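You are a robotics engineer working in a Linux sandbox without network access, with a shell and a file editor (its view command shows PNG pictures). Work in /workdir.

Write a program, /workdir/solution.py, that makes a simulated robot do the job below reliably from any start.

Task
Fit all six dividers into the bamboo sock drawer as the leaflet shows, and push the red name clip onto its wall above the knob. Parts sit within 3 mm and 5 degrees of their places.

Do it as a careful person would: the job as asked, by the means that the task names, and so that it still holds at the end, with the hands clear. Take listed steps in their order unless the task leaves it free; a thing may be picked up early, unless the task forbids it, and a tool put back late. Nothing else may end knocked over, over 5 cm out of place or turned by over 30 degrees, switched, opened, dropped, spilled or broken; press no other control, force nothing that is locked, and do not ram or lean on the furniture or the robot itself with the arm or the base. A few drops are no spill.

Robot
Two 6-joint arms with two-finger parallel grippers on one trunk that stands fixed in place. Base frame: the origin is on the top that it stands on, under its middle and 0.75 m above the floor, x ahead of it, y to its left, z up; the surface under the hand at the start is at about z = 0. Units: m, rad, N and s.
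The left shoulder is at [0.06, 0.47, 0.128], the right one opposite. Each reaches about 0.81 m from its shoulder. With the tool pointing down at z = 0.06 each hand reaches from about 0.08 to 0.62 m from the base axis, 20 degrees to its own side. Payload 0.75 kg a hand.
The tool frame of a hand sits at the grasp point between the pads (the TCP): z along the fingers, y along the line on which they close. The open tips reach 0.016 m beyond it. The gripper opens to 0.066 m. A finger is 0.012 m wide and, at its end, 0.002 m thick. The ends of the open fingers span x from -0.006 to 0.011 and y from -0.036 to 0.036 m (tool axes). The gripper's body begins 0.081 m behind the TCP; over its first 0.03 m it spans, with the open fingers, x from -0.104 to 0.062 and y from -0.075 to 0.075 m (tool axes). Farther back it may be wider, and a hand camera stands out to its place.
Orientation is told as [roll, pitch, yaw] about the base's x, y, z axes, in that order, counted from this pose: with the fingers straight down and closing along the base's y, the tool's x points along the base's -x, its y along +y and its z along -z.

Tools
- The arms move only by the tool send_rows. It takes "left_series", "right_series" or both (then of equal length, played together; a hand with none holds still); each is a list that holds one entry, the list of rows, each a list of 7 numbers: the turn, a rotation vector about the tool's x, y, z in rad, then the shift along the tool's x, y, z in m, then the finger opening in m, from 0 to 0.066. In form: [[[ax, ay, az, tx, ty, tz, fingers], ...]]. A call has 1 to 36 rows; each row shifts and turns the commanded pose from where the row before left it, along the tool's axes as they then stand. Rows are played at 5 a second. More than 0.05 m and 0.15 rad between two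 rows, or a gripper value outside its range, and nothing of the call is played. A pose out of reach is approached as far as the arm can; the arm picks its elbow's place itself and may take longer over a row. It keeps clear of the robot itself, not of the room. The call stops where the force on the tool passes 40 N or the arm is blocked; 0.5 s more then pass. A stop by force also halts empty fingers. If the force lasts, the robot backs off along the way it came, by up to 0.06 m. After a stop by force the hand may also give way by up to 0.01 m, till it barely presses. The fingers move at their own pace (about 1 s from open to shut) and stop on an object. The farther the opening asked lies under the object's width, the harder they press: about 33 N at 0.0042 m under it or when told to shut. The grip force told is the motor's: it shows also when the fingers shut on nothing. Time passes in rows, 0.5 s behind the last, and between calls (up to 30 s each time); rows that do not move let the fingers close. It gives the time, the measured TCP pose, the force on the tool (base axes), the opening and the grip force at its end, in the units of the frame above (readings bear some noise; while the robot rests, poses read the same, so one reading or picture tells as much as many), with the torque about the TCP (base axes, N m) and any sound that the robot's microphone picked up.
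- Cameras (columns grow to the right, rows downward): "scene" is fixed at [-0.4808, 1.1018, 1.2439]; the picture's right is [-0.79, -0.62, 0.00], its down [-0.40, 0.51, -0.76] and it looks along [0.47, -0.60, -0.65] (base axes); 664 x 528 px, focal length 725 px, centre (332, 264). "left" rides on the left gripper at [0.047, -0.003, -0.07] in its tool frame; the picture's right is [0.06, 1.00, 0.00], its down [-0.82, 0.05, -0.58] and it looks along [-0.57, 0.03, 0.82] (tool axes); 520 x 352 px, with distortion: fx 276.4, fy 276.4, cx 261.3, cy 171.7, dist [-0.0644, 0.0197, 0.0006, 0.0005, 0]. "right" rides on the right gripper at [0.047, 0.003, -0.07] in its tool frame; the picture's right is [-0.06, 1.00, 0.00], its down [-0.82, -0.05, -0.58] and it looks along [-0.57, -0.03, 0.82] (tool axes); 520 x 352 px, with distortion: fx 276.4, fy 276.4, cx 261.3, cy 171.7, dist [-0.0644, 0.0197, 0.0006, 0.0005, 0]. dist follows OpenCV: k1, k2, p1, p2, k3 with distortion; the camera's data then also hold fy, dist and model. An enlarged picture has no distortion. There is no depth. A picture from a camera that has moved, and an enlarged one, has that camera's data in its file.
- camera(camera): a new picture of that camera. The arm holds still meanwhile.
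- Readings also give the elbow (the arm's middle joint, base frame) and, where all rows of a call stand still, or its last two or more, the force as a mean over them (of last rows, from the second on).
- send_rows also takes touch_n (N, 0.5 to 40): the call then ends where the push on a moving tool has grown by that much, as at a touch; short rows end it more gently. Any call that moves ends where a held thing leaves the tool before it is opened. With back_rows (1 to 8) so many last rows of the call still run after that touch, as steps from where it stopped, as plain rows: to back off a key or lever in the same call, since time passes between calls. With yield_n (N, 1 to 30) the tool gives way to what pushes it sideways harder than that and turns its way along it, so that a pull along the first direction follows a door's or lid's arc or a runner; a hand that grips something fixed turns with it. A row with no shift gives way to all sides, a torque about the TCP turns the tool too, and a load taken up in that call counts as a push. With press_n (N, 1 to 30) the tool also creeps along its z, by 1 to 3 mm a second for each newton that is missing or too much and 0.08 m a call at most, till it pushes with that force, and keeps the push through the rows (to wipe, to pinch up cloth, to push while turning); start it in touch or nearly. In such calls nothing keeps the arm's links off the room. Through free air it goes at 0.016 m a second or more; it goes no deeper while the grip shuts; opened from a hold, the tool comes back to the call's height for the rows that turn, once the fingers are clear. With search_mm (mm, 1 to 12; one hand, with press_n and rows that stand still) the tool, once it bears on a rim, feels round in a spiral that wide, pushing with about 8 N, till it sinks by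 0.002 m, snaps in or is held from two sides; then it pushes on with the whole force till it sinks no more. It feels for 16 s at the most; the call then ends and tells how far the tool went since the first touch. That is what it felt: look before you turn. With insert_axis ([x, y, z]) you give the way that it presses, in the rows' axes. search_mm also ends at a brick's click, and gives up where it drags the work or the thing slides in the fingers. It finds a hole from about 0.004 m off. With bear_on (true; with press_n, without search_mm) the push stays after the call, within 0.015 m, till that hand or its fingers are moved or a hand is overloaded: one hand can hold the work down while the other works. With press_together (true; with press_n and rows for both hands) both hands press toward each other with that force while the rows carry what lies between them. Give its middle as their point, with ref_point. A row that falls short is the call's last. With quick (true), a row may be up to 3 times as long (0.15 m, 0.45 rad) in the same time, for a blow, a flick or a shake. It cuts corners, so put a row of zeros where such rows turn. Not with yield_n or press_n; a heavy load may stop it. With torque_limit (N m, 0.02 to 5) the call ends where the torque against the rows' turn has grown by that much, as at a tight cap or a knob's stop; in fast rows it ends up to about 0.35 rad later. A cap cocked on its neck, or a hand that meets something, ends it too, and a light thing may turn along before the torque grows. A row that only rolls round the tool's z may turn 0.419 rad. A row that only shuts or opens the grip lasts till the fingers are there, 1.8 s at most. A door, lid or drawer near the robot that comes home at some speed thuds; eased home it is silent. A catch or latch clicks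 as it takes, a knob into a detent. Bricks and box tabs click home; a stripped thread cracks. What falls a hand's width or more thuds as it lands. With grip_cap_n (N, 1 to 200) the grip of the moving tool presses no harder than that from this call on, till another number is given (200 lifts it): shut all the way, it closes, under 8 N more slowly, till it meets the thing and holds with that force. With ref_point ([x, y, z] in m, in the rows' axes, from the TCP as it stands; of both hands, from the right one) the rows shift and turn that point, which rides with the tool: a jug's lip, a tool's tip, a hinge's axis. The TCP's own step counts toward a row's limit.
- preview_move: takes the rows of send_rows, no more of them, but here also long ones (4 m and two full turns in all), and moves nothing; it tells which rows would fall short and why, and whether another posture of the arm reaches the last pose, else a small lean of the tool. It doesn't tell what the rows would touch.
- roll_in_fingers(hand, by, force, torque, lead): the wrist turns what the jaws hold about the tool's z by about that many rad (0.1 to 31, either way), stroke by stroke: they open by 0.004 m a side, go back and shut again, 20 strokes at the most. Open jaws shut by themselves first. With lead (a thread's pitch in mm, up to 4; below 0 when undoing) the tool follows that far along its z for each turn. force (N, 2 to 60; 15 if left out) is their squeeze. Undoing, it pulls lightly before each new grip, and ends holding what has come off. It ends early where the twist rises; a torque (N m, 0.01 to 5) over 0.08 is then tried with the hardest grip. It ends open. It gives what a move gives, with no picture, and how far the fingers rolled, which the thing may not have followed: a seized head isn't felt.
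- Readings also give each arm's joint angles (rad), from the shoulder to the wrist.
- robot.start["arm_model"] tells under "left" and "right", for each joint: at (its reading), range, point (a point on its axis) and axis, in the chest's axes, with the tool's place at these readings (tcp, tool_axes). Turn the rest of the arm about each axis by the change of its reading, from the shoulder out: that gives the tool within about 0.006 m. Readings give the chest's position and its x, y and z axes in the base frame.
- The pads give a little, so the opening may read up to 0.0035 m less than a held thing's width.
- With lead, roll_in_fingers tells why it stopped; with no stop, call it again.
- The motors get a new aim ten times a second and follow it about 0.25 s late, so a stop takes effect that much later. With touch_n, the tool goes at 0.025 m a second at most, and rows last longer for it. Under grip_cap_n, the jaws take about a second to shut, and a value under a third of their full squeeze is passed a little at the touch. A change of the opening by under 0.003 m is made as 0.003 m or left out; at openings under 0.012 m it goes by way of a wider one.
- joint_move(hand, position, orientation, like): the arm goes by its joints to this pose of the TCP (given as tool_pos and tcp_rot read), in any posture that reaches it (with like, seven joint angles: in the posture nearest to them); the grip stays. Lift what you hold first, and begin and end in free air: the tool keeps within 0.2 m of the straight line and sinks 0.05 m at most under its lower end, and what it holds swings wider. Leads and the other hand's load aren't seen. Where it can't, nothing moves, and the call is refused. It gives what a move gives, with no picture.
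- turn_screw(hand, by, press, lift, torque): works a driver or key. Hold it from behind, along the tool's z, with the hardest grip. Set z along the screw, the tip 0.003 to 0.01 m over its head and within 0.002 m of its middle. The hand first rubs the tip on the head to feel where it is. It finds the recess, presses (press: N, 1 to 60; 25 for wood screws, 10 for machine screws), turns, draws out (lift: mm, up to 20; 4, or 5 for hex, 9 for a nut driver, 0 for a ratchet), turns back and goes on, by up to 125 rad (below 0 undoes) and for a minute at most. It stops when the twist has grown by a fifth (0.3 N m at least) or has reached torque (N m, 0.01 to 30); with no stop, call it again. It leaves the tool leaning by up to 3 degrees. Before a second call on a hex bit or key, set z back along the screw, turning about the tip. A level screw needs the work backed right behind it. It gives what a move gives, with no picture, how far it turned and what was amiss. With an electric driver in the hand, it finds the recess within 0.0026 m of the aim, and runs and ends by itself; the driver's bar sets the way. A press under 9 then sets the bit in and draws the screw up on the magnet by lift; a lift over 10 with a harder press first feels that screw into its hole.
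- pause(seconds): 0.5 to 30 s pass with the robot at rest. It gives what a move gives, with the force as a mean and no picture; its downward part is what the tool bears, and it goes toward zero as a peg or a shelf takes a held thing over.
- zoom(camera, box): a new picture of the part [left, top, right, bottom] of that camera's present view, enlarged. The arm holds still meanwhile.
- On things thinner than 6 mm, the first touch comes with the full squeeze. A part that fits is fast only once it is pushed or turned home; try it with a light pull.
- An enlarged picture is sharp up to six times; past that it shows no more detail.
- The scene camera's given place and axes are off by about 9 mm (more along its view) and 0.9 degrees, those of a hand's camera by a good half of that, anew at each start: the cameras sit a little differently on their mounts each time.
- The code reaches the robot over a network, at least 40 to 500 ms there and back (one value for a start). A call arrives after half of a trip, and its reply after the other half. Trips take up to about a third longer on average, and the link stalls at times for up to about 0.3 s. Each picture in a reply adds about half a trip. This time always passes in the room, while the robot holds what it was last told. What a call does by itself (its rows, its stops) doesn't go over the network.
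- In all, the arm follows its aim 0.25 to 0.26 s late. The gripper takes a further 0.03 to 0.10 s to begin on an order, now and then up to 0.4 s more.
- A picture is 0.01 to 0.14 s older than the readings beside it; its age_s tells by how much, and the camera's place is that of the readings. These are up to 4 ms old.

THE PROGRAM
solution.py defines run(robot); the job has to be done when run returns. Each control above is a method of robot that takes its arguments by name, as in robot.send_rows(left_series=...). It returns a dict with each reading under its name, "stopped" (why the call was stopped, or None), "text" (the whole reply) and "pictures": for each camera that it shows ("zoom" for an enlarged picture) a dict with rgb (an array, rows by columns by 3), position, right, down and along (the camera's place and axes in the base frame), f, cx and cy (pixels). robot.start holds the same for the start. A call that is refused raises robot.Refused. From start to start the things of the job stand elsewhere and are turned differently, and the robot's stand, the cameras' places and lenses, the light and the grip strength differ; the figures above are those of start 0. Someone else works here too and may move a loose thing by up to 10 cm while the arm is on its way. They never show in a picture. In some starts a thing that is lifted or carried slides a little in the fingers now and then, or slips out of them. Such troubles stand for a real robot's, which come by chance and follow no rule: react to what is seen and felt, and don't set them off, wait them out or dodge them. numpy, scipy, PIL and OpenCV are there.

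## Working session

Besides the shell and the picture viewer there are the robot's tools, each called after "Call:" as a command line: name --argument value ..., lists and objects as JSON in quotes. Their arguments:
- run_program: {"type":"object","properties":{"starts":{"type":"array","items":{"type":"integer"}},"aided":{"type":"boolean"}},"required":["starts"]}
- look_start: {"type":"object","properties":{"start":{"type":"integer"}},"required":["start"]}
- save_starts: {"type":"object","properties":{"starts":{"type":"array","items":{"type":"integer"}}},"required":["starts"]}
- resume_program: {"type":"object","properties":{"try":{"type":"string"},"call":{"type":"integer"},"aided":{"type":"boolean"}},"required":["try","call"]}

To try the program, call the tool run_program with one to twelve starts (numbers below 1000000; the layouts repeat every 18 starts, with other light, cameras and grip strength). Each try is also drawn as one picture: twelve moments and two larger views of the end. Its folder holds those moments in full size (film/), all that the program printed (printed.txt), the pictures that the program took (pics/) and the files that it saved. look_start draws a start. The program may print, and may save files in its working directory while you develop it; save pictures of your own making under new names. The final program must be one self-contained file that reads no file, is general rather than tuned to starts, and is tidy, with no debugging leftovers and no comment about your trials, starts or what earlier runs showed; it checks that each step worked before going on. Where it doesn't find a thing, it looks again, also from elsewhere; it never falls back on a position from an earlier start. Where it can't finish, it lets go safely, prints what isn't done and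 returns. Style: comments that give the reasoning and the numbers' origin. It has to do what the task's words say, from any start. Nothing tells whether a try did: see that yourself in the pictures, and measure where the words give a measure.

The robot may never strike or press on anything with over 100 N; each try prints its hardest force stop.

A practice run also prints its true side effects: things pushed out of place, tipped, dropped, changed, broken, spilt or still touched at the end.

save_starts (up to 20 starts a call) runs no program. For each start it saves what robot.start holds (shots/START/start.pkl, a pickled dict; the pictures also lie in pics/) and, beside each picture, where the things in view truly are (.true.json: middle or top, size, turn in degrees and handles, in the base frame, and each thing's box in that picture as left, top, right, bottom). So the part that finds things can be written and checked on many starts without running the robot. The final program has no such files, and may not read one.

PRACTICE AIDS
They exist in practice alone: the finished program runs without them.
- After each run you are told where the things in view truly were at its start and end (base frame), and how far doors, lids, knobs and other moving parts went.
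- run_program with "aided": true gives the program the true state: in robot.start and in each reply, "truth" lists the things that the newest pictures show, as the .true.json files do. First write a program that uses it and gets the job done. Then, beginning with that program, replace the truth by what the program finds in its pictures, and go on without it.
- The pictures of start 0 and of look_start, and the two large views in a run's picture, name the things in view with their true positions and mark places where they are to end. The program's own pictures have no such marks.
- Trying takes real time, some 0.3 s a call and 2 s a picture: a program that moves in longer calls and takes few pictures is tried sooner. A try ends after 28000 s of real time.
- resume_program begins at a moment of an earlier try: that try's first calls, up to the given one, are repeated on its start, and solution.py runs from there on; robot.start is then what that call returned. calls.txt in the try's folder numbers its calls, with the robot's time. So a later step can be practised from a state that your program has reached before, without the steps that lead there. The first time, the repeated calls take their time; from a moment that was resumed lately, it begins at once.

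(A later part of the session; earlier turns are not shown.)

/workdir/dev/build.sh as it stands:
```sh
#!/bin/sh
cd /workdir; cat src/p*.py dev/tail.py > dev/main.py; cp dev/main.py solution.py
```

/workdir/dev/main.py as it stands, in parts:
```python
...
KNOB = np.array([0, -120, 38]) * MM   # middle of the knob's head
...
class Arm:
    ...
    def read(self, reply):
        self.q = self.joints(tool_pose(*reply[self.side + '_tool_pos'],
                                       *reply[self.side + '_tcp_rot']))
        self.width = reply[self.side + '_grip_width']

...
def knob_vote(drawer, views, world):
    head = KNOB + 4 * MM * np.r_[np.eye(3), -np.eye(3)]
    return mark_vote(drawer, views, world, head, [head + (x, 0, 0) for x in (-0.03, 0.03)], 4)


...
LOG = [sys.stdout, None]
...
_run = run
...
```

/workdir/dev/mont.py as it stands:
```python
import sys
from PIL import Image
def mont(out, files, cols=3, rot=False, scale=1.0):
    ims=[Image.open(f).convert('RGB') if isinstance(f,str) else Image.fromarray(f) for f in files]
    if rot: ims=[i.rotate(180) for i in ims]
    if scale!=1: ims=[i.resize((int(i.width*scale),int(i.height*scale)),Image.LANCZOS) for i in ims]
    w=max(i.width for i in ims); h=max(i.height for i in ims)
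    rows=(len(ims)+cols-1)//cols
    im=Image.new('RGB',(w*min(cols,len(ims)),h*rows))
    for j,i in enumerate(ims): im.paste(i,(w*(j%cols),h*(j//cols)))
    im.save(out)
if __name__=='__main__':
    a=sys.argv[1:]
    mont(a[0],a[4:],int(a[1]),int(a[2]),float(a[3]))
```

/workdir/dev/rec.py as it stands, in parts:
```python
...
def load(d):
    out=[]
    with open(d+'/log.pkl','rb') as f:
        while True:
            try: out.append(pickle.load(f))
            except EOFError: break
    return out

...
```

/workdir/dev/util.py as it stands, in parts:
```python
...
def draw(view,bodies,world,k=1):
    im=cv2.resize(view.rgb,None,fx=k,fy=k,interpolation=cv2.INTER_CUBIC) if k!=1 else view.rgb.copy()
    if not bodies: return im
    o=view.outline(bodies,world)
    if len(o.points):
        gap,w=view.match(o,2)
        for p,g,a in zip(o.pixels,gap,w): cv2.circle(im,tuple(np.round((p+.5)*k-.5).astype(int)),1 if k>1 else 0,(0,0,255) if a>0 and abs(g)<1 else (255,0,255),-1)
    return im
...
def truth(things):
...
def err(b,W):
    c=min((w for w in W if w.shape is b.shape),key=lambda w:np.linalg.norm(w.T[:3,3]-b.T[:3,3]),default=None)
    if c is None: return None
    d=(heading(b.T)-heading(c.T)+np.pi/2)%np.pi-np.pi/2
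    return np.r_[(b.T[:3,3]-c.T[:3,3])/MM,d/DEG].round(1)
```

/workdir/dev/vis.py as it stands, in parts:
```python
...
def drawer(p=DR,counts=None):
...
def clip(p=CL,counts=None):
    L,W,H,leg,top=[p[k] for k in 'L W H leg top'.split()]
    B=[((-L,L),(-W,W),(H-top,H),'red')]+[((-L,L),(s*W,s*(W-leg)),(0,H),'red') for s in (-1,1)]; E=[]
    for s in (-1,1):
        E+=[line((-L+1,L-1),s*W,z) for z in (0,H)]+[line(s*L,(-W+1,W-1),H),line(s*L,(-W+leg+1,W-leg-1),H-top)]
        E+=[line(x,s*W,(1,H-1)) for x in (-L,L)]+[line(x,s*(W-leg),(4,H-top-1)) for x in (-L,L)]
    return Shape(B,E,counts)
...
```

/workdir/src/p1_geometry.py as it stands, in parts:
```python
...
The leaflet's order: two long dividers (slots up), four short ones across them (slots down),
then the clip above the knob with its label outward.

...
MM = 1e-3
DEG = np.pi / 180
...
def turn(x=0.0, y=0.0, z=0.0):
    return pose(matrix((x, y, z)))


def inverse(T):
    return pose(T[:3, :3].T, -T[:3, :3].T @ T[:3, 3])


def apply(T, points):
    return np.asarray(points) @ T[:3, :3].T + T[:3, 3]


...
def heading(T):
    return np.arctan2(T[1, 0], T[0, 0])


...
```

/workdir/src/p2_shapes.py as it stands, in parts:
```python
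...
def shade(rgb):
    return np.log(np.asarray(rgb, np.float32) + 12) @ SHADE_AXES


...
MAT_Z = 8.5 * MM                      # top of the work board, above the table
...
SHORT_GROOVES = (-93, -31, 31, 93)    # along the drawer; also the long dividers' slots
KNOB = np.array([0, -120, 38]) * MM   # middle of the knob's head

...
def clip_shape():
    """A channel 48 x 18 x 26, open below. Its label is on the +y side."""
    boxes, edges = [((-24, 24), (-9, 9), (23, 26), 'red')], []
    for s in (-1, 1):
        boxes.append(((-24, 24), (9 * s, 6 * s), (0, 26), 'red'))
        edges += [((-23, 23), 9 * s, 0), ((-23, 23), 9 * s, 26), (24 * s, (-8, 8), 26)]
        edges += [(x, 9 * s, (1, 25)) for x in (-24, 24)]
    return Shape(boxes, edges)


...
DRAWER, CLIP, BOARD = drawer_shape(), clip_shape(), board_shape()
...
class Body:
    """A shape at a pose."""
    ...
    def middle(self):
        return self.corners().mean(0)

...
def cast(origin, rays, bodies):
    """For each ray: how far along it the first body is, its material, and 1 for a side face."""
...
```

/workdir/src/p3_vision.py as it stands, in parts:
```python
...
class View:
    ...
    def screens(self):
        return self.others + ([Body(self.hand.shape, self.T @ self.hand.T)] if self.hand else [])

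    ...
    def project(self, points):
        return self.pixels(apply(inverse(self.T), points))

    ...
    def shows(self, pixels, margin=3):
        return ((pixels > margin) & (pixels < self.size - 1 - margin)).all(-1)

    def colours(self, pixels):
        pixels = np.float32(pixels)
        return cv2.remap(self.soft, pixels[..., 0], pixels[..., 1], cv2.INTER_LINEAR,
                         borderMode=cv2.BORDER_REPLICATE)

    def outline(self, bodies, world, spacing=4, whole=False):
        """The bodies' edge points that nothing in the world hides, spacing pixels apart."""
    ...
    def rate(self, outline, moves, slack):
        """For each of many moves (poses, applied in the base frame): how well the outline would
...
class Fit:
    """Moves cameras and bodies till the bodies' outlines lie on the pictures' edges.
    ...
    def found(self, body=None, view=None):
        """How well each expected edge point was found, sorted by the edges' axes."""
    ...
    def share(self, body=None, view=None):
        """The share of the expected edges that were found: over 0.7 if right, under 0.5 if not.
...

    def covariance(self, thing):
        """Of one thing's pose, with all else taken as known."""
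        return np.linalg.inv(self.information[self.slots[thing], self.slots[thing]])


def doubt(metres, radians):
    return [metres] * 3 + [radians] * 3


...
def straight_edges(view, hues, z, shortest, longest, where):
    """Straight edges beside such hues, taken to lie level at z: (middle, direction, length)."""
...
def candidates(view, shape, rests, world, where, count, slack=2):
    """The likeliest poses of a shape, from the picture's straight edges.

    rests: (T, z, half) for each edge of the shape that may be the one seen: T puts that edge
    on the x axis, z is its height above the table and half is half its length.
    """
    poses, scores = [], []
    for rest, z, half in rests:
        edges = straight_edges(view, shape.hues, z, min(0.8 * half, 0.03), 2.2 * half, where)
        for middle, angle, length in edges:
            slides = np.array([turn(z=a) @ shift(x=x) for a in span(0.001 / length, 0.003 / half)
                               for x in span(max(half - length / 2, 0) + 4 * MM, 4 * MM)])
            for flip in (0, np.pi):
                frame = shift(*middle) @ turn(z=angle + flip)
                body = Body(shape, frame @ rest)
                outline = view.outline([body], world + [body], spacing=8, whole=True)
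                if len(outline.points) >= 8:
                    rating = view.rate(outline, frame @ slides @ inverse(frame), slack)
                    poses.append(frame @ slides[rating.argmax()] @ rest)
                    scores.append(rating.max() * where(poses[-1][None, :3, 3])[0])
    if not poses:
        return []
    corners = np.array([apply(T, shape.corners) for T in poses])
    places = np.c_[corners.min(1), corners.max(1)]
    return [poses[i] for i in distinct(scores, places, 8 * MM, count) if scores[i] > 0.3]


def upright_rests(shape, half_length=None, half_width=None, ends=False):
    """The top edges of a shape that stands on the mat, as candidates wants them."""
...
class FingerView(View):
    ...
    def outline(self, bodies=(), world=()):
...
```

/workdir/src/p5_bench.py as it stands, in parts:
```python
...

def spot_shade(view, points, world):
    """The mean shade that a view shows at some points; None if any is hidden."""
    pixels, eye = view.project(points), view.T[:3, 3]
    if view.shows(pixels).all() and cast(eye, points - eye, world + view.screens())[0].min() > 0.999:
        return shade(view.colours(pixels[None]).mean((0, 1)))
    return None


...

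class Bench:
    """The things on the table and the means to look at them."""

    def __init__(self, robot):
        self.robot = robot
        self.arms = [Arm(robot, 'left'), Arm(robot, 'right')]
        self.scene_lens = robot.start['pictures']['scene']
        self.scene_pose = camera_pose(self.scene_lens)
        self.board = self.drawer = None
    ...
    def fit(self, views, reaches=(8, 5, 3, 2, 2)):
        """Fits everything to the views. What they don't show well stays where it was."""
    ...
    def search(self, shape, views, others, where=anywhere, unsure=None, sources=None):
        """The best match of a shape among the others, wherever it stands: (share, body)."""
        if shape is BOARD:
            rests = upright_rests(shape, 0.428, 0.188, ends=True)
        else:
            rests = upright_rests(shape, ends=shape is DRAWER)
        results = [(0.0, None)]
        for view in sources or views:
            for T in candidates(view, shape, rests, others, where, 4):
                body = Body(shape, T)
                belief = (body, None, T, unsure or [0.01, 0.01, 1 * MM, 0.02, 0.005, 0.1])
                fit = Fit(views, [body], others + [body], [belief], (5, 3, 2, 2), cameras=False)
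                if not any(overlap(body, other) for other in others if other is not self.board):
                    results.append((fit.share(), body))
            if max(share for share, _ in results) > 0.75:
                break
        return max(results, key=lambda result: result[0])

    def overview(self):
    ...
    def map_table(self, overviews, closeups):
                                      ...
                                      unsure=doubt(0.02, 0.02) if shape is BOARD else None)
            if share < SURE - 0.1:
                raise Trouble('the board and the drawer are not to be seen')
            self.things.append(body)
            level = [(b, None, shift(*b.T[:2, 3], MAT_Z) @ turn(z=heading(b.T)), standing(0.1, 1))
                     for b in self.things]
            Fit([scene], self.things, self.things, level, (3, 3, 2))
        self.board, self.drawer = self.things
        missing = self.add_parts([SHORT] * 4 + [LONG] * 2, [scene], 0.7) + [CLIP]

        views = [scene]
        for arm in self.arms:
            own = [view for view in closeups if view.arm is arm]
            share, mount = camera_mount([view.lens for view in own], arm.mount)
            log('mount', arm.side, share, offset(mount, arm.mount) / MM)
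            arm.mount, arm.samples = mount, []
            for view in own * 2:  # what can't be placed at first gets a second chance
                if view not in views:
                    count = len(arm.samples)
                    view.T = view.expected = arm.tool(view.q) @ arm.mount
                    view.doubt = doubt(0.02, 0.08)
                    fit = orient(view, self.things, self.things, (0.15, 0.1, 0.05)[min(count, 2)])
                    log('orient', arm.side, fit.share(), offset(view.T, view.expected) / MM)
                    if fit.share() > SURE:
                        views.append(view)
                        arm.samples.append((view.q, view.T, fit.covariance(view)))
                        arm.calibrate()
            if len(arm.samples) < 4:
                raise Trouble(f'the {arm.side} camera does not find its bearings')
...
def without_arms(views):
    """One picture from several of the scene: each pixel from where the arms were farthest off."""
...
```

```bash
cd /workdir; cat >> dev/util.py <<'E'
class Done(BaseException): pass
class Replay:
    """Plays back a try's replies, whatever is asked."""
    class Refused(Exception): pass
    def __init__(s,d,upto=10**9):
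        s.d=d if '/' in d else '/workdir/runs/'+d; s.L=rec.load(s.d); s.n=0; s.start=s.reply(0); s.upto=upto; main.LOG[1]=s
    def reply(s,n):
        r=dict(s.L[n][3])
        r['pictures']={c:dict(p,n=n,rgb=cv2.imread(f'{s.d}/mine/{n:03d}_{c}.png')[...,::-1].copy()) for c,p in r.get('pictures',{}).items()}
        return r
    def __getattr__(s,name):
        def g(**kw):
            s.n+=1
            if s.n>min(s.upto,len(s.L)-1): raise Done()
            if s.L[s.n][1]!=name and {name,s.L[s.n][1]}!={'zoom','camera'}: print('replay differs at',s.n,name,s.L[s.n][1]); raise Done()
            r=s.reply(s.n)
            if name in('zoom','camera'):
                p=list(r['pictures'].values())[0]; r['pictures']={'zoom':p,kw['camera']:p}
            return r
        return g
E
cat > dev/t7.py <<'E'
from util import *
R=Replay(sys.argv[1]); b=main._run(R); W=truth(R.start['truth'])
print([err(t,W) for t in b.things])
V=b.survey_views
print([round(knob_vote(b.drawer,[v],b.things),2) for v in V])
ims=[]
for v in V:
    im=draw(v,b.things,b.things)
    for f in (0,np.pi): cv2.circle(im,tuple(np.int32(v.project(apply(b.drawer.T@turn(z=f),KNOB)).round())),2,(0,255,0),1)
    ims.append(im)
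mont('pics/m.png',[ims[int(i)] for i in sys.argv[2:]],3)
E
python dev/t7.py 008_start7 0 1 3 9 10 11 | tail -2; cp pics/m.png pics/m2.png;  python dev/t7.py 008_start0 0 1 2 3 4 5 | tail -2
```

```text
[array([ -3.4, 460.8,  -0. ,   0.2]), array([ -1.8, -10.4,   0.1,   0.3]), array([ -2.5, -10.4,  -0.3,   0.1]), array([ -2.6, -10.1,  -0.5,   0.1]), array([ -3. , -10.3,  -0. ,  -0.5])]
[0.51, 0.76, 0.0, 0.9, 0.74, 0.59, 0.66, 0.65, -0.09, 0.46, 0.0, 0.0, 0.81, 0.8]
[array([-10.6,   1.7,  -0. ,   0. ]), array([-10.6,   1.2,  -0.1,   0.1]), array([-10.4,   1.2,   0. ,   0.1]), array([-10.6,   1.2,   0.2,   0.1]), array([-10.5,   1.2,   0.3,   0. ]), array([-10.2,   1.4,   0.4,  -0. ]), array([-10.7,   1.7,   0.3,   0.1]), array([-10.7,   1.9,  -0. ,   0.2])]
[0.12, -0.13, 0.83, 0.0, 0.0, 0.0, -0.25, -0.06, 0.0, 0.04, 0.0, 0.0, -0.62, -0.3, 0.63]
```

View /workdir/pics/m2.png

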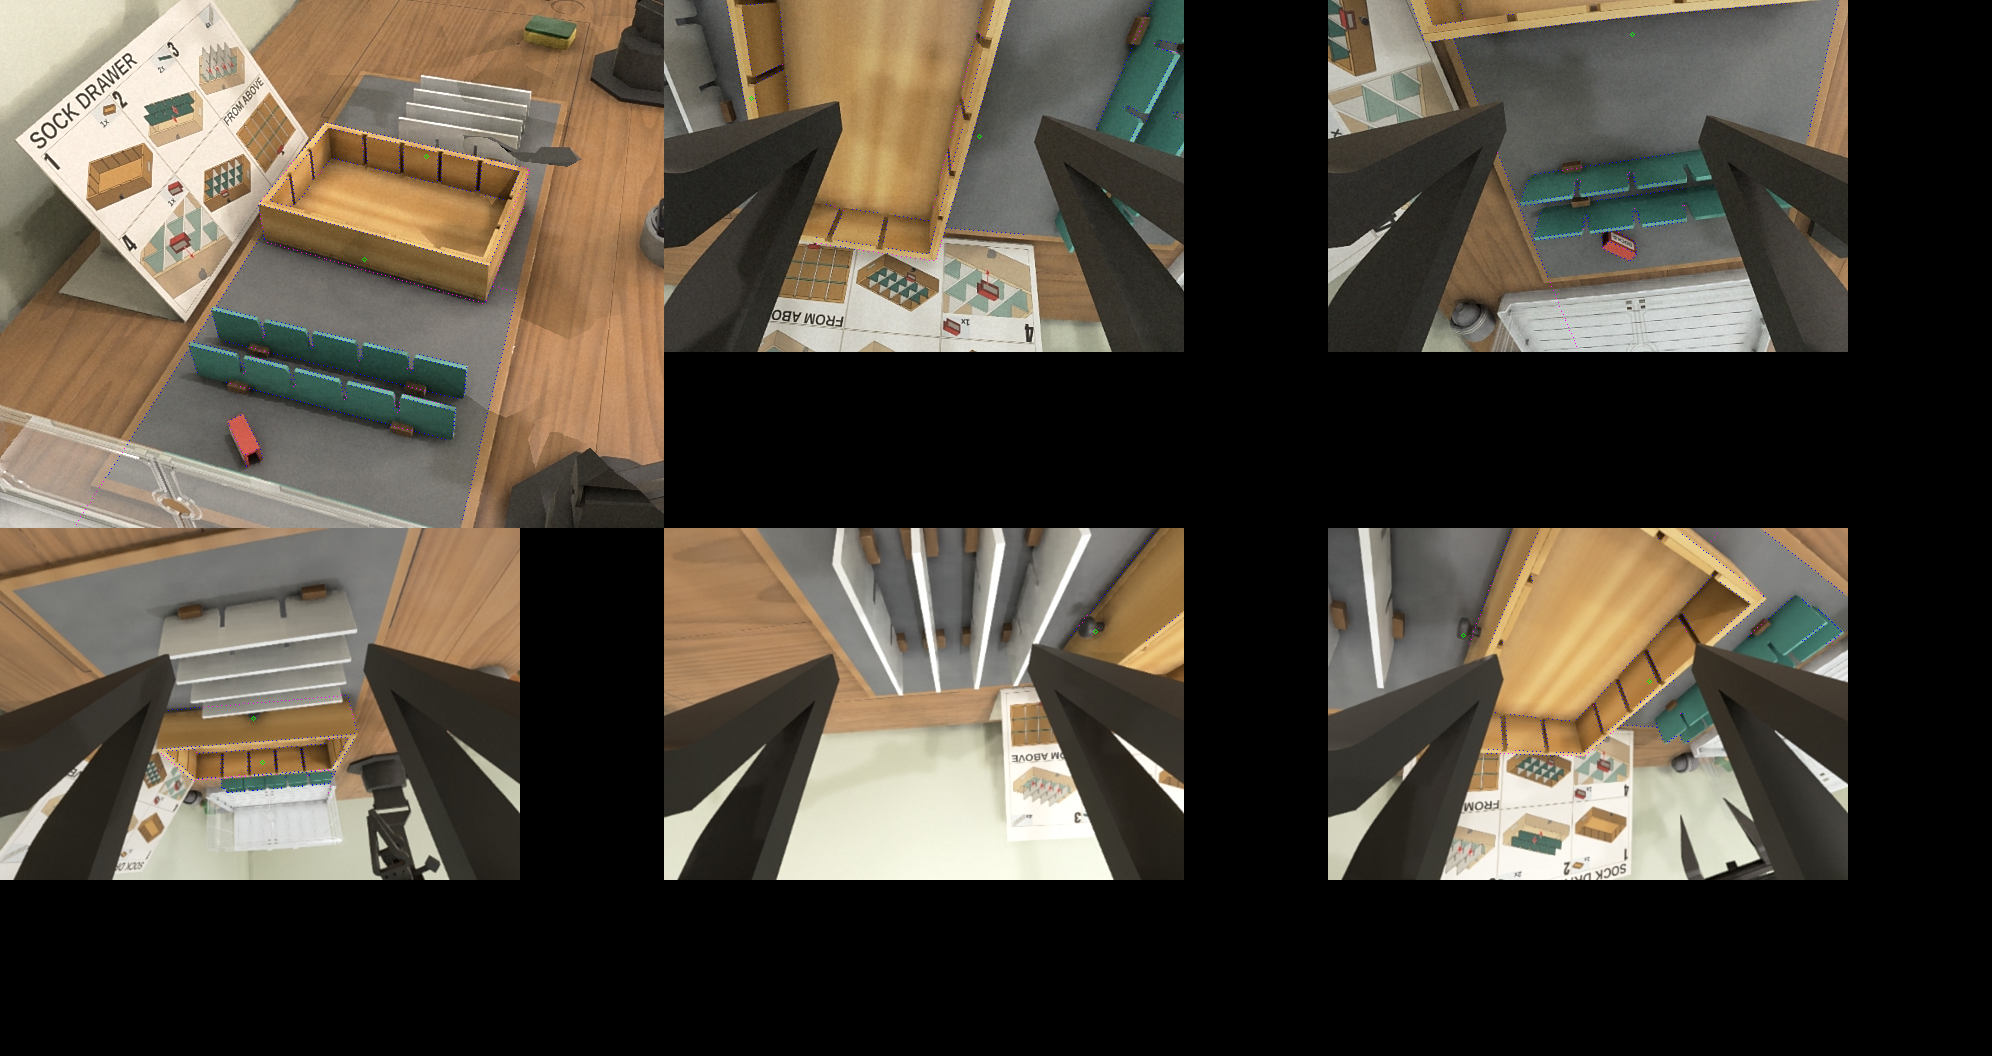

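View /workdir/pics/m.png

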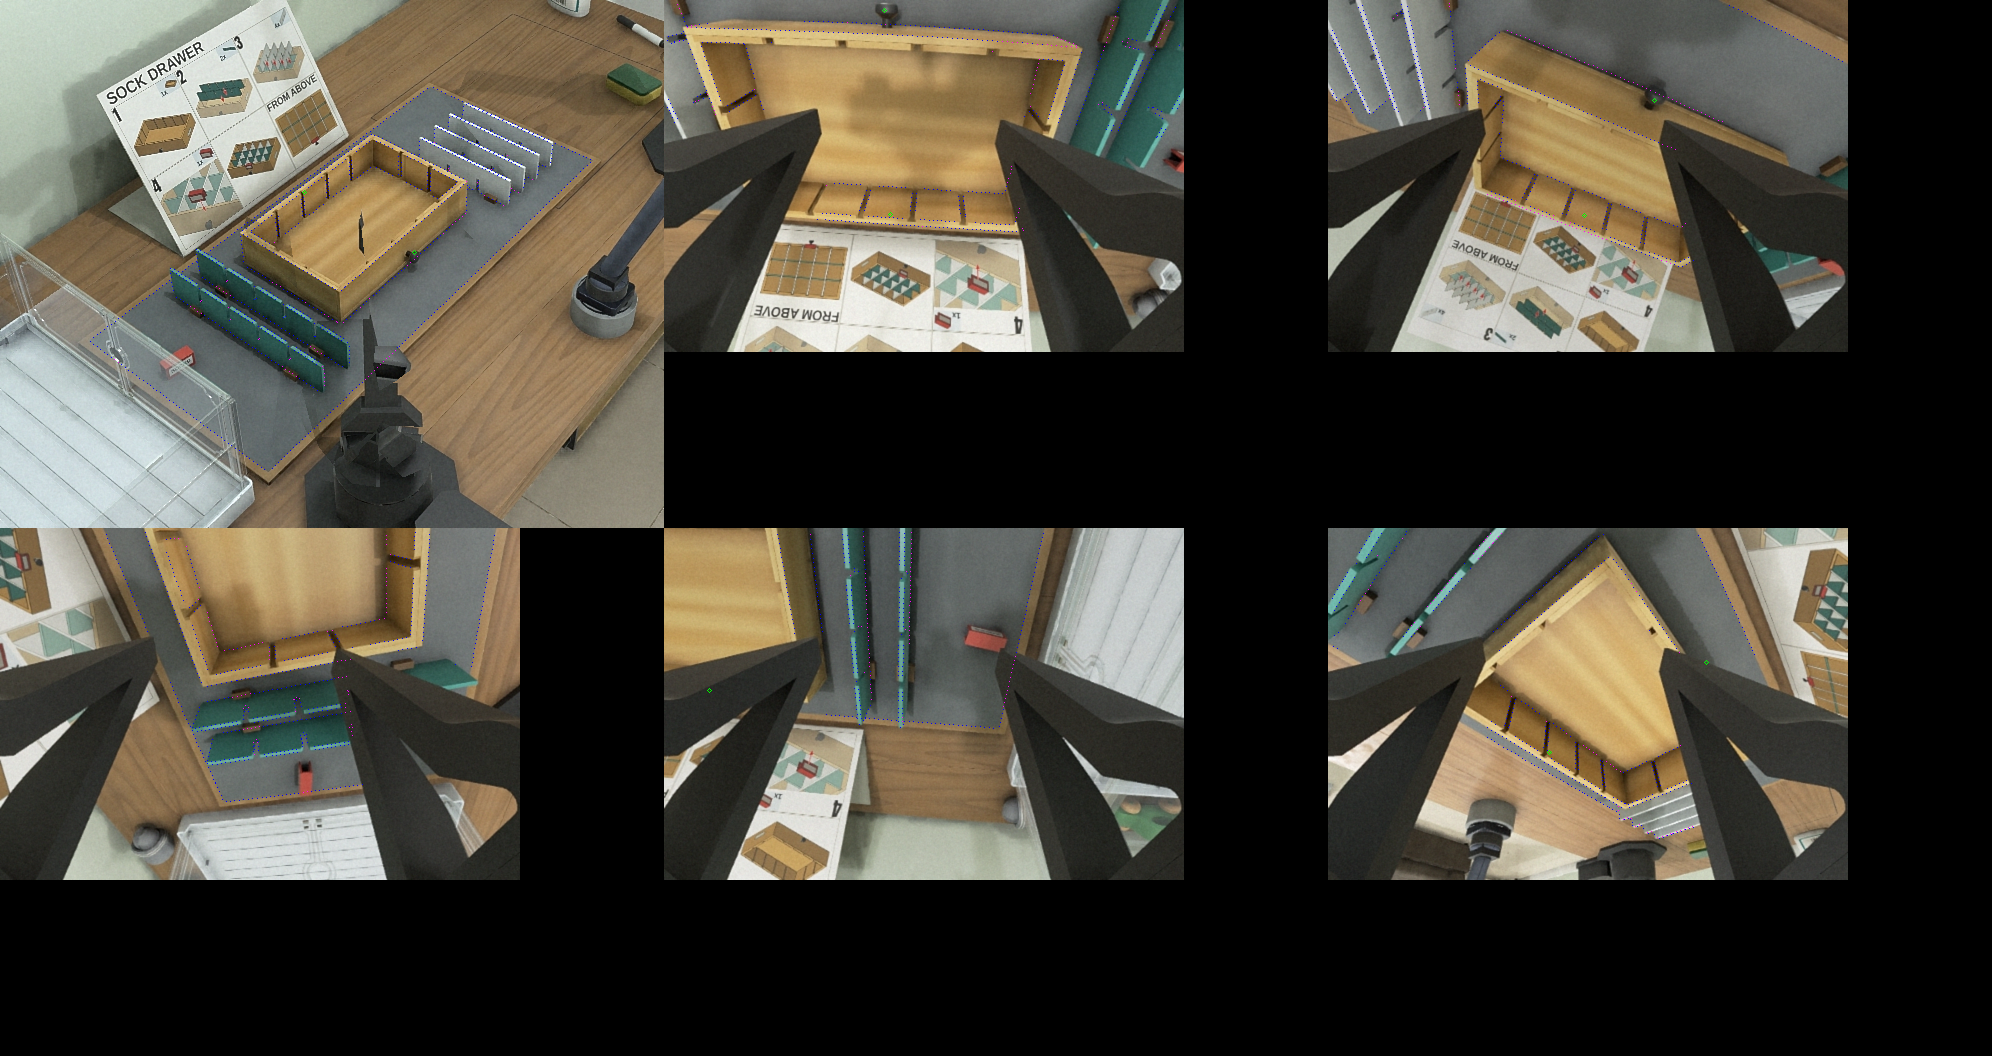

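```bash
cd /workdir; python - <<'E'
p='src/p2_shapes.py'; s=open(p).read()
s=s.replace("KNOB = np.array([0, -120, 38]) * MM   # middle of the knob's head","KNOB = np.array([0, -105.5, 37]) * MM  # where the knob's stem meets the front wall")
open(p,'w').write(s)
p='src/p3_vision.py'; s=open(p).read()
s=s.replace('''    def covariance(self''','''    def evidence(self, body=None):
        """To rank rival poses: a pose gains nothing by having most of its edges hidden."""
        return (self.share(body) - 0.4) * sum(np.sqrt(len(group)) for group in self.found(body))

    def covariance(self''')
open(p,'w').write(s)
p='src/p5_bench.py'; s=open(p).read()
a=s.index("def spot_shade"); b=s.index("class Bench")
s=s[:a]+'''def hue_at(view, points, world):
    """The mean hue that a view shows at some points; None if any is hidden."""
    pixels, eye = view.project(points), view.T[:3, 3]
    if view.shows(pixels).all() and cast(eye, points - eye, world + view.screens())[0].min() > 1:
        return shade(view.colours(pixels[None]).mean((0, 1)))[1:]
    return None


def mark_vote(body, views, world, mark, plain):
    """Above zero if the body's mark is on the side where its pose has it, else below zero.

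    Both the knob and the label are colourless, on a strongly coloured body.
    """
    vote = 0.0
    for view, (sign, flip) in itertools.product(views, ((1, 0), (-1, np.pi))):
        T = body.T @ turn(z=flip)
        eye = apply(inverse(T), view.T[:3, 3]) - mark.mean(0)
        size = 0.01 * view.f * abs(eye[1]) / (eye @ eye)  # of a centimetre of that side, in pixels
        marked, unmarked = (hue_at(view, apply(T, spot), world) for spot in (mark, plain))
        if size > 2.5 and marked is not None and unmarked is not None:
            colour = marked @ unmarked / (unmarked @ unmarked)
            vote += sign * np.clip((0.65 - colour) / 0.3, -1, 1) * min(size / 6, 1)
    return vote


def knob_vote(drawer, views, world):
    stem = KNOB + 2 * MM * np.array([(1, 0, 0), (-1, 0, 0), (0, 0, 1), (0, 0, -1)])
    return mark_vote(drawer, views, world, stem, KNOB + [(-0.04, 0, 0.015), (0.04, 0, 0.015)])


def label_vote(clip, views, world):
    label = np.array([(x, 9.5, z) for x in (-12, -4, 4, 12) for z in (9, 13, 17)]) * MM
    return mark_vote(clip, views, world, label, np.array([(-12, 0, 26.5), (12, 0, 26.5)]) * MM)


'''+s[b:]
s=s.replace("results = [(0.0, None)]","results = [(0.0, 0.0, None)]").replace("results.append((fit.share(), body))","results.append((fit.evidence(), fit.share(), body))")
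s=s.replace('''            if max(share for share, _ in results) > 0.75:
                break
        return max(results, key=lambda result: result[0])
''','''            _, share, body = max(results, key=lambda result: result[0])
            if share > 0.66:
                break
        return share, body
''')
s=s.replace("view.doubt = doubt(0.02, 0.08)","view.doubt, view.hand.T = doubt(0.02, 0.08), inverse(mount)")
s=s.replace("[scene], 0.7)","[scene], 0.66)")
open(p,'w').write(s)
E
sh dev/build.sh; cat > dev/t7.py <<'E'
from util import *
R=Replay(sys.argv[1]); b=main._run(R); W=truth(R.start['truth'])
print([err(t,W) for t in b.things])
V=b.survey_views
print([round(knob_vote(b.drawer,[v],b.things),2) for v in V])
c=[t for t in b.things if t.shape is CLIP]
if not c:
    c=[b.search(CLIP,V,b.things)[1]]; b.things+=c
print([round(label_vote(c[0],[v],b.things),2) for v in V],heading(c[0].T)/DEG,[heading(w.T)/DEG for w in W if w.shape is CLIP])
ims=[]
for v in V:
    p=v.project(c[0].middle())
    if v.shows(p,10) and len(v.outline(c,b.things).points):
        im=np.pad(draw(v,c,b.things,4),((150,150),(150,150),(0,0))); x,y=np.int32(p*4); ims.append(im[y:y+300,x:x+300])
mont(f'pics/{sys.argv[1]}.png',ims[:5],5)
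E
for s in 0 7 17; do python dev/t7.py 008_start$s | grep -v orient; done; python dev/mont.py pics/m.png 1 0 1 pics/008_start{0,7,17}.png
```

```text
[34|5] add 0.1 0.89
[34|5] add 0.1 0.93
[34|5] add 0.1 0.95
[34|6] add 0.1 0.98
[34|6] add 0.16 0.82
[34|7] add 0.16 0.68
[34|7] mount left 1.0 [ 2.02  5.79 -6.42  0.59 -1.81 -3.23]
[34|14] mount right 0.97 [-6.92 -4.44  6.29  6.26 -0.07 -7.41]
[34|24] add 0.02 0.54
[34|26] knob 0.58 shares [0.95, 0.82, 0.84, 0.9, 0.89, 0.89, 0.72, 0.76]
[array([-10.7,   1.7,  -0. ,   0. ]), array([-10.6,   1.1,  -0.1,   0.1]), array([-10.4,   1.2,   0.1,   0.2]), array([-10.6,   1.2,   0.2,   0.1]), array([-10.5,   1.1,   0.3,   0. ]), array([-10.1,   1.3,   0.4,  -0. ]), array([-10.7,   1.6,   0.2,   0.2]), array([-10.7,   1.8,  -0.1,   0.2])]
[0.26, 0.0, 0.0, 0.0, 0.0, 0.0, 0.0, 0.0, 0.0, 0.0, 0.0, 0.0, 0.33, 0.0, 0.0]
[-0.65, 0.0, 0.0, 0.0, 0.0, 0.0, 0.0, 0.0, 0.0, 0.0, 0.0, 0.0, 0.0, 0.0, 0.0] -98.57406598723368 [-99.0]
[34|5] add 0.1 0.57
[34|5] add 0.1 0
[34|5] add 0.1 0
[34|5] add 0.1 0
[34|6] add 0.16 0.86
[34|6] add 0.16 0.71
[34|6] mount left 1.0 [-4.1  -5.01  2.44  1.45 -1.81 -6.91]
[34|12] mount right 1.0 [ 0.25 -3.67  2.66  3.11  0.16 -1.69]
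[34|33] add 0.1 0.0
[34|33] add 0.1 0
[34|33] add 0.1 0
[34|33] add 0.1 0
[34|34] add 0.02 0.64
[34|36] knob -0.66 shares [0.71, 0.81, 0.75, 0.83, 0.67]
[array([ -3.4, 460.8,  -0. ,   0.2]), array([ -1.8, -10.4,   0.1,   0.3]), array([ -2.5, -10.3,  -0.3,   0.2]), array([ -2.6, -10. ,  -0.5,   0.2]), array([ -3.1, -10.5,   0.2,  -0.6])]
[0.67, 0.0, 0.0, 0.0, 0.0, 0.75, 0.69, 0.0, 0.0, -0.46, 0.0, 0.0, -0.49, -0.52]
[0.0, 0.0, 0.0, -0.61, 0.0, 0.0, 0.0, 0.0, 0.0, 0.0, 0.0, 0.0, 0.0, 0.0] -42.62169922618891 [138.0]
[34|5] add 0.1 0.91
[34|5] add 0.1 0.92
[34|5] add 0.1 0.9
[34|5] add 0.1 0.93
[34|6] add 0.16 0.82
[34|6] add 0.16 0.63
[34|6] mount left 1.0 [ 3.8  -1.45  4.22  5.08  3.42 -9.31]
[34|13] mount right 1.0 [-1.32 -0.47 -0.09  1.94 -1.26  5.61]
[34|21] add 0.16 0.74
[34|22] add 0.02 0.58
[34|24] knob 0.76 shares [0.96, 0.87, 0.91, 0.86, 0.82, 0.83, 0.76, 0.74]
[array([-15.7,   2.7,  -0. ,  -0.3]), array([-15.6,   2.5,   0. ,  -0.2]), array([-17.1,   2.7,   0. ,  -0.3]), array([-17.4,   2.9,   0.1,  -0.3]), array([-17.6,   2.8,   0.1,  -0.4]), array([-17.7,   3. ,   0.2,  -0.4]), array([-14.2,   3.2,   0.1,  -0.3]), array([-14.7,   3. ,   0.3,  -0.3])]
[0.0, 0.0, 0.51, 0.0, 0.0, 0.0, 0.0, 0.0, 0.0, 0.0, 0.0, 0.0, 0.26, 0.0, 0.0]
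[0.0, 0.0, 0.0, -0.64, 0.0, 0.0, 0.0, -0.91, 0.0, 0.0, 0.0, 0.0, 0.0, 0.0, 0.0] -29.446607404702142 [150.0]
```

View /workdir/pics/m.png

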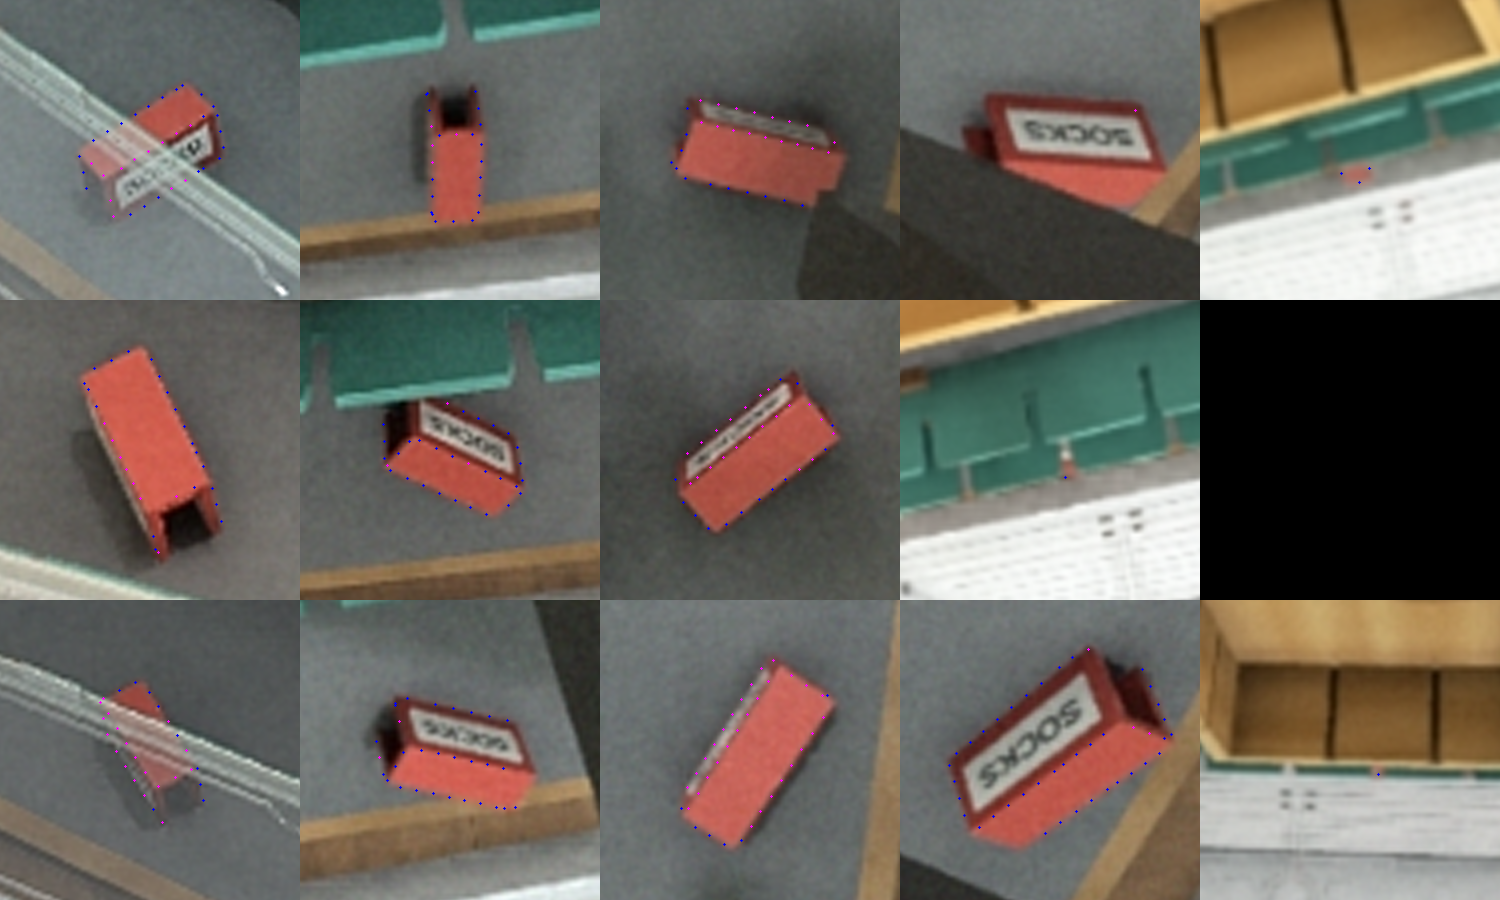

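```bash
cd /workdir; python - <<'E'
p='src/p5_bench.py'; s=open(p).read()
a=s.index("def hue_at"); b=s.index("class Bench")
s=s[:a]+'''def knob_vote(drawer, views, world):
    """Above zero if the knob is on the side where the drawer's pose has it, else below zero."""
    vote = 0.0
    for view, (sign, flip) in itertools.product(views, ((1, 0), (-1, np.pi))):
        T, eye = drawer.T @ turn(z=flip), view.T[:3, 3]
        points = apply(T, KNOB + [(0, 0, 0), (-0.04, 0, 0.01), (0.04, 0, 0.01)])
        pixels, ray = view.project(points), points[0] - eye
        size = 0.01 * view.f * abs(ray @ T[:3, 1]) / (ray @ ray)  # of the stem's foot, in pixels
        if (size > 2.5 and view.shows(pixels).all()
                and cast(eye, points - eye, world + view.screens())[0].min() > 1):
            knob, *wall = shade(view.colours(pixels[None])[0])
            difference = np.linalg.norm(wall - knob, axis=1).min()  # about 0.8 with a knob, else 0.1
            vote += sign * min(difference / 0.35 - 1, 1) * min(size / 6, 1)
    return vote


'''+s[b:]
open(p,'w').write(s)
p='src/p3_vision.py'; s=open(p).read()
s=s.replace('''                    rating = view.rate(outline, frame @ slides @ inverse(frame), slack)
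                    poses.append(frame @ slides[rating.argmax()] @ rest)
                    scores.append(rating.max() * where(poses[-1][None, :3, 3])[0])
''','''                    slid = frame @ slides @ rest
                    rating = view.rate(outline, slid @ inverse(body.T), slack) * where(slid[:, :3, 3])
                    poses.append(slid[rating.argmax()])
                    scores.append(rating.max())
''')
open(p,'w').write(s)
p='src/p2_shapes.py'; s=open(p).read()
s=s.replace("open below. Its label is on the +y side.","open below, with a label on both sides.")
open(p,'w').write(s)
p='src/p1_geometry.py'; s=open(p).read()
s=s.replace("then the clip above the knob with its label outward.","then the clip above the knob.")
open(p,'w').write(s)
E
sh dev/build.sh; cat > dev/t8.py <<'E'
from util import *
R=Replay(sys.argv[1])
def mt(self,overviews,closeups):
    scene=without_arms(overviews); ims=[]
    for T in candidates(scene,BOARD,upright_rests(BOARD, 0.428, 0.188, ends=True),[],anywhere,8):
        b=Body(BOARD,T); f=Fit([scene],[b],[b],[(b,None,T,doubt(.02,.02))],(5,3,2,2),cameras=False); print(T[:3,3],heading(T),b.T[:3,3],f.share(),f.evidence())
    print([(m[:2],round(a,2),round(l,2)) for m,a,l in straight_edges(scene,BOARD.hues,MAT_Z,.03,1,anywhere)[:14]])
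Bench.map_table=mt
main._run(R)
E
python dev/t8.py 008_start7
```

```text
[0.39 0.1  0.01] 1.588715972364548 [ 0.39  0.09 -0.  ] 0.6563295994822341 6.044565750506318
[0.39 0.1  0.01] -1.5686203486164512 [ 0.39  0.09 -0.  ] 0.6622913461268715 6.1670511609131005
[0.42 0.59 0.01] 1.4942074027504089 [ 0.39  0.56 -0.02] 0.8599696404810939 8.827502679551767
[0.39 0.1  0.01] -1.5616963614551516 [ 0.39  0.09 -0.  ] 0.6623211052893103 6.167750864810985
[0.14 0.34 0.01] -3.1315327700407973 [ 0.15  0.33 -0.03] 0.5787780621855609 3.4449509381931716
[0.39 0.08 0.01] 1.5822201714245614 [ 0.39  0.09 -0.  ] 0.605553675658366 4.865589802911375
[0.39 0.07 0.01] -1.5623031542806447 [0.39 0.06 0.  ] 0.5211288377616703 2.9881461788299863
[0.39 0.06 0.01] -1.5610711621596065 [ 0.39  0.05 -0.  ] 0.5636651669962719 4.079051232322425
[(array([0.2 , 0.16]), 1.58, 0.61), (array([ 0.41, -0.14]), -0.07, 0.35), (array([0.4 , 0.16]), 3.06, 0.32), (array([0.6, 0.2]), -1.56, 0.22), (array([ 0.37, -0.21]), 0.01, 0.21), (array([ 0.37, -0.36]), 0.01, 0.21), (array([ 0.37, -0.31]), 0.0, 0.21), (array([ 0.37, -0.26]), 0.0, 0.21), (array([0.2 , 0.23]), 1.58, 0.21), (array([ 0.37, -0.25]), -3.14, 0.21), (array([0.23, 0.07]), -1.65, 0.21), (array([ 0.37, -0.35]), -3.14, 0.2), (array([ 0.5 , -0.15]), -0.08, 0.19), (array([0.38, 0.5 ]), -3.13, 0.18)]
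```

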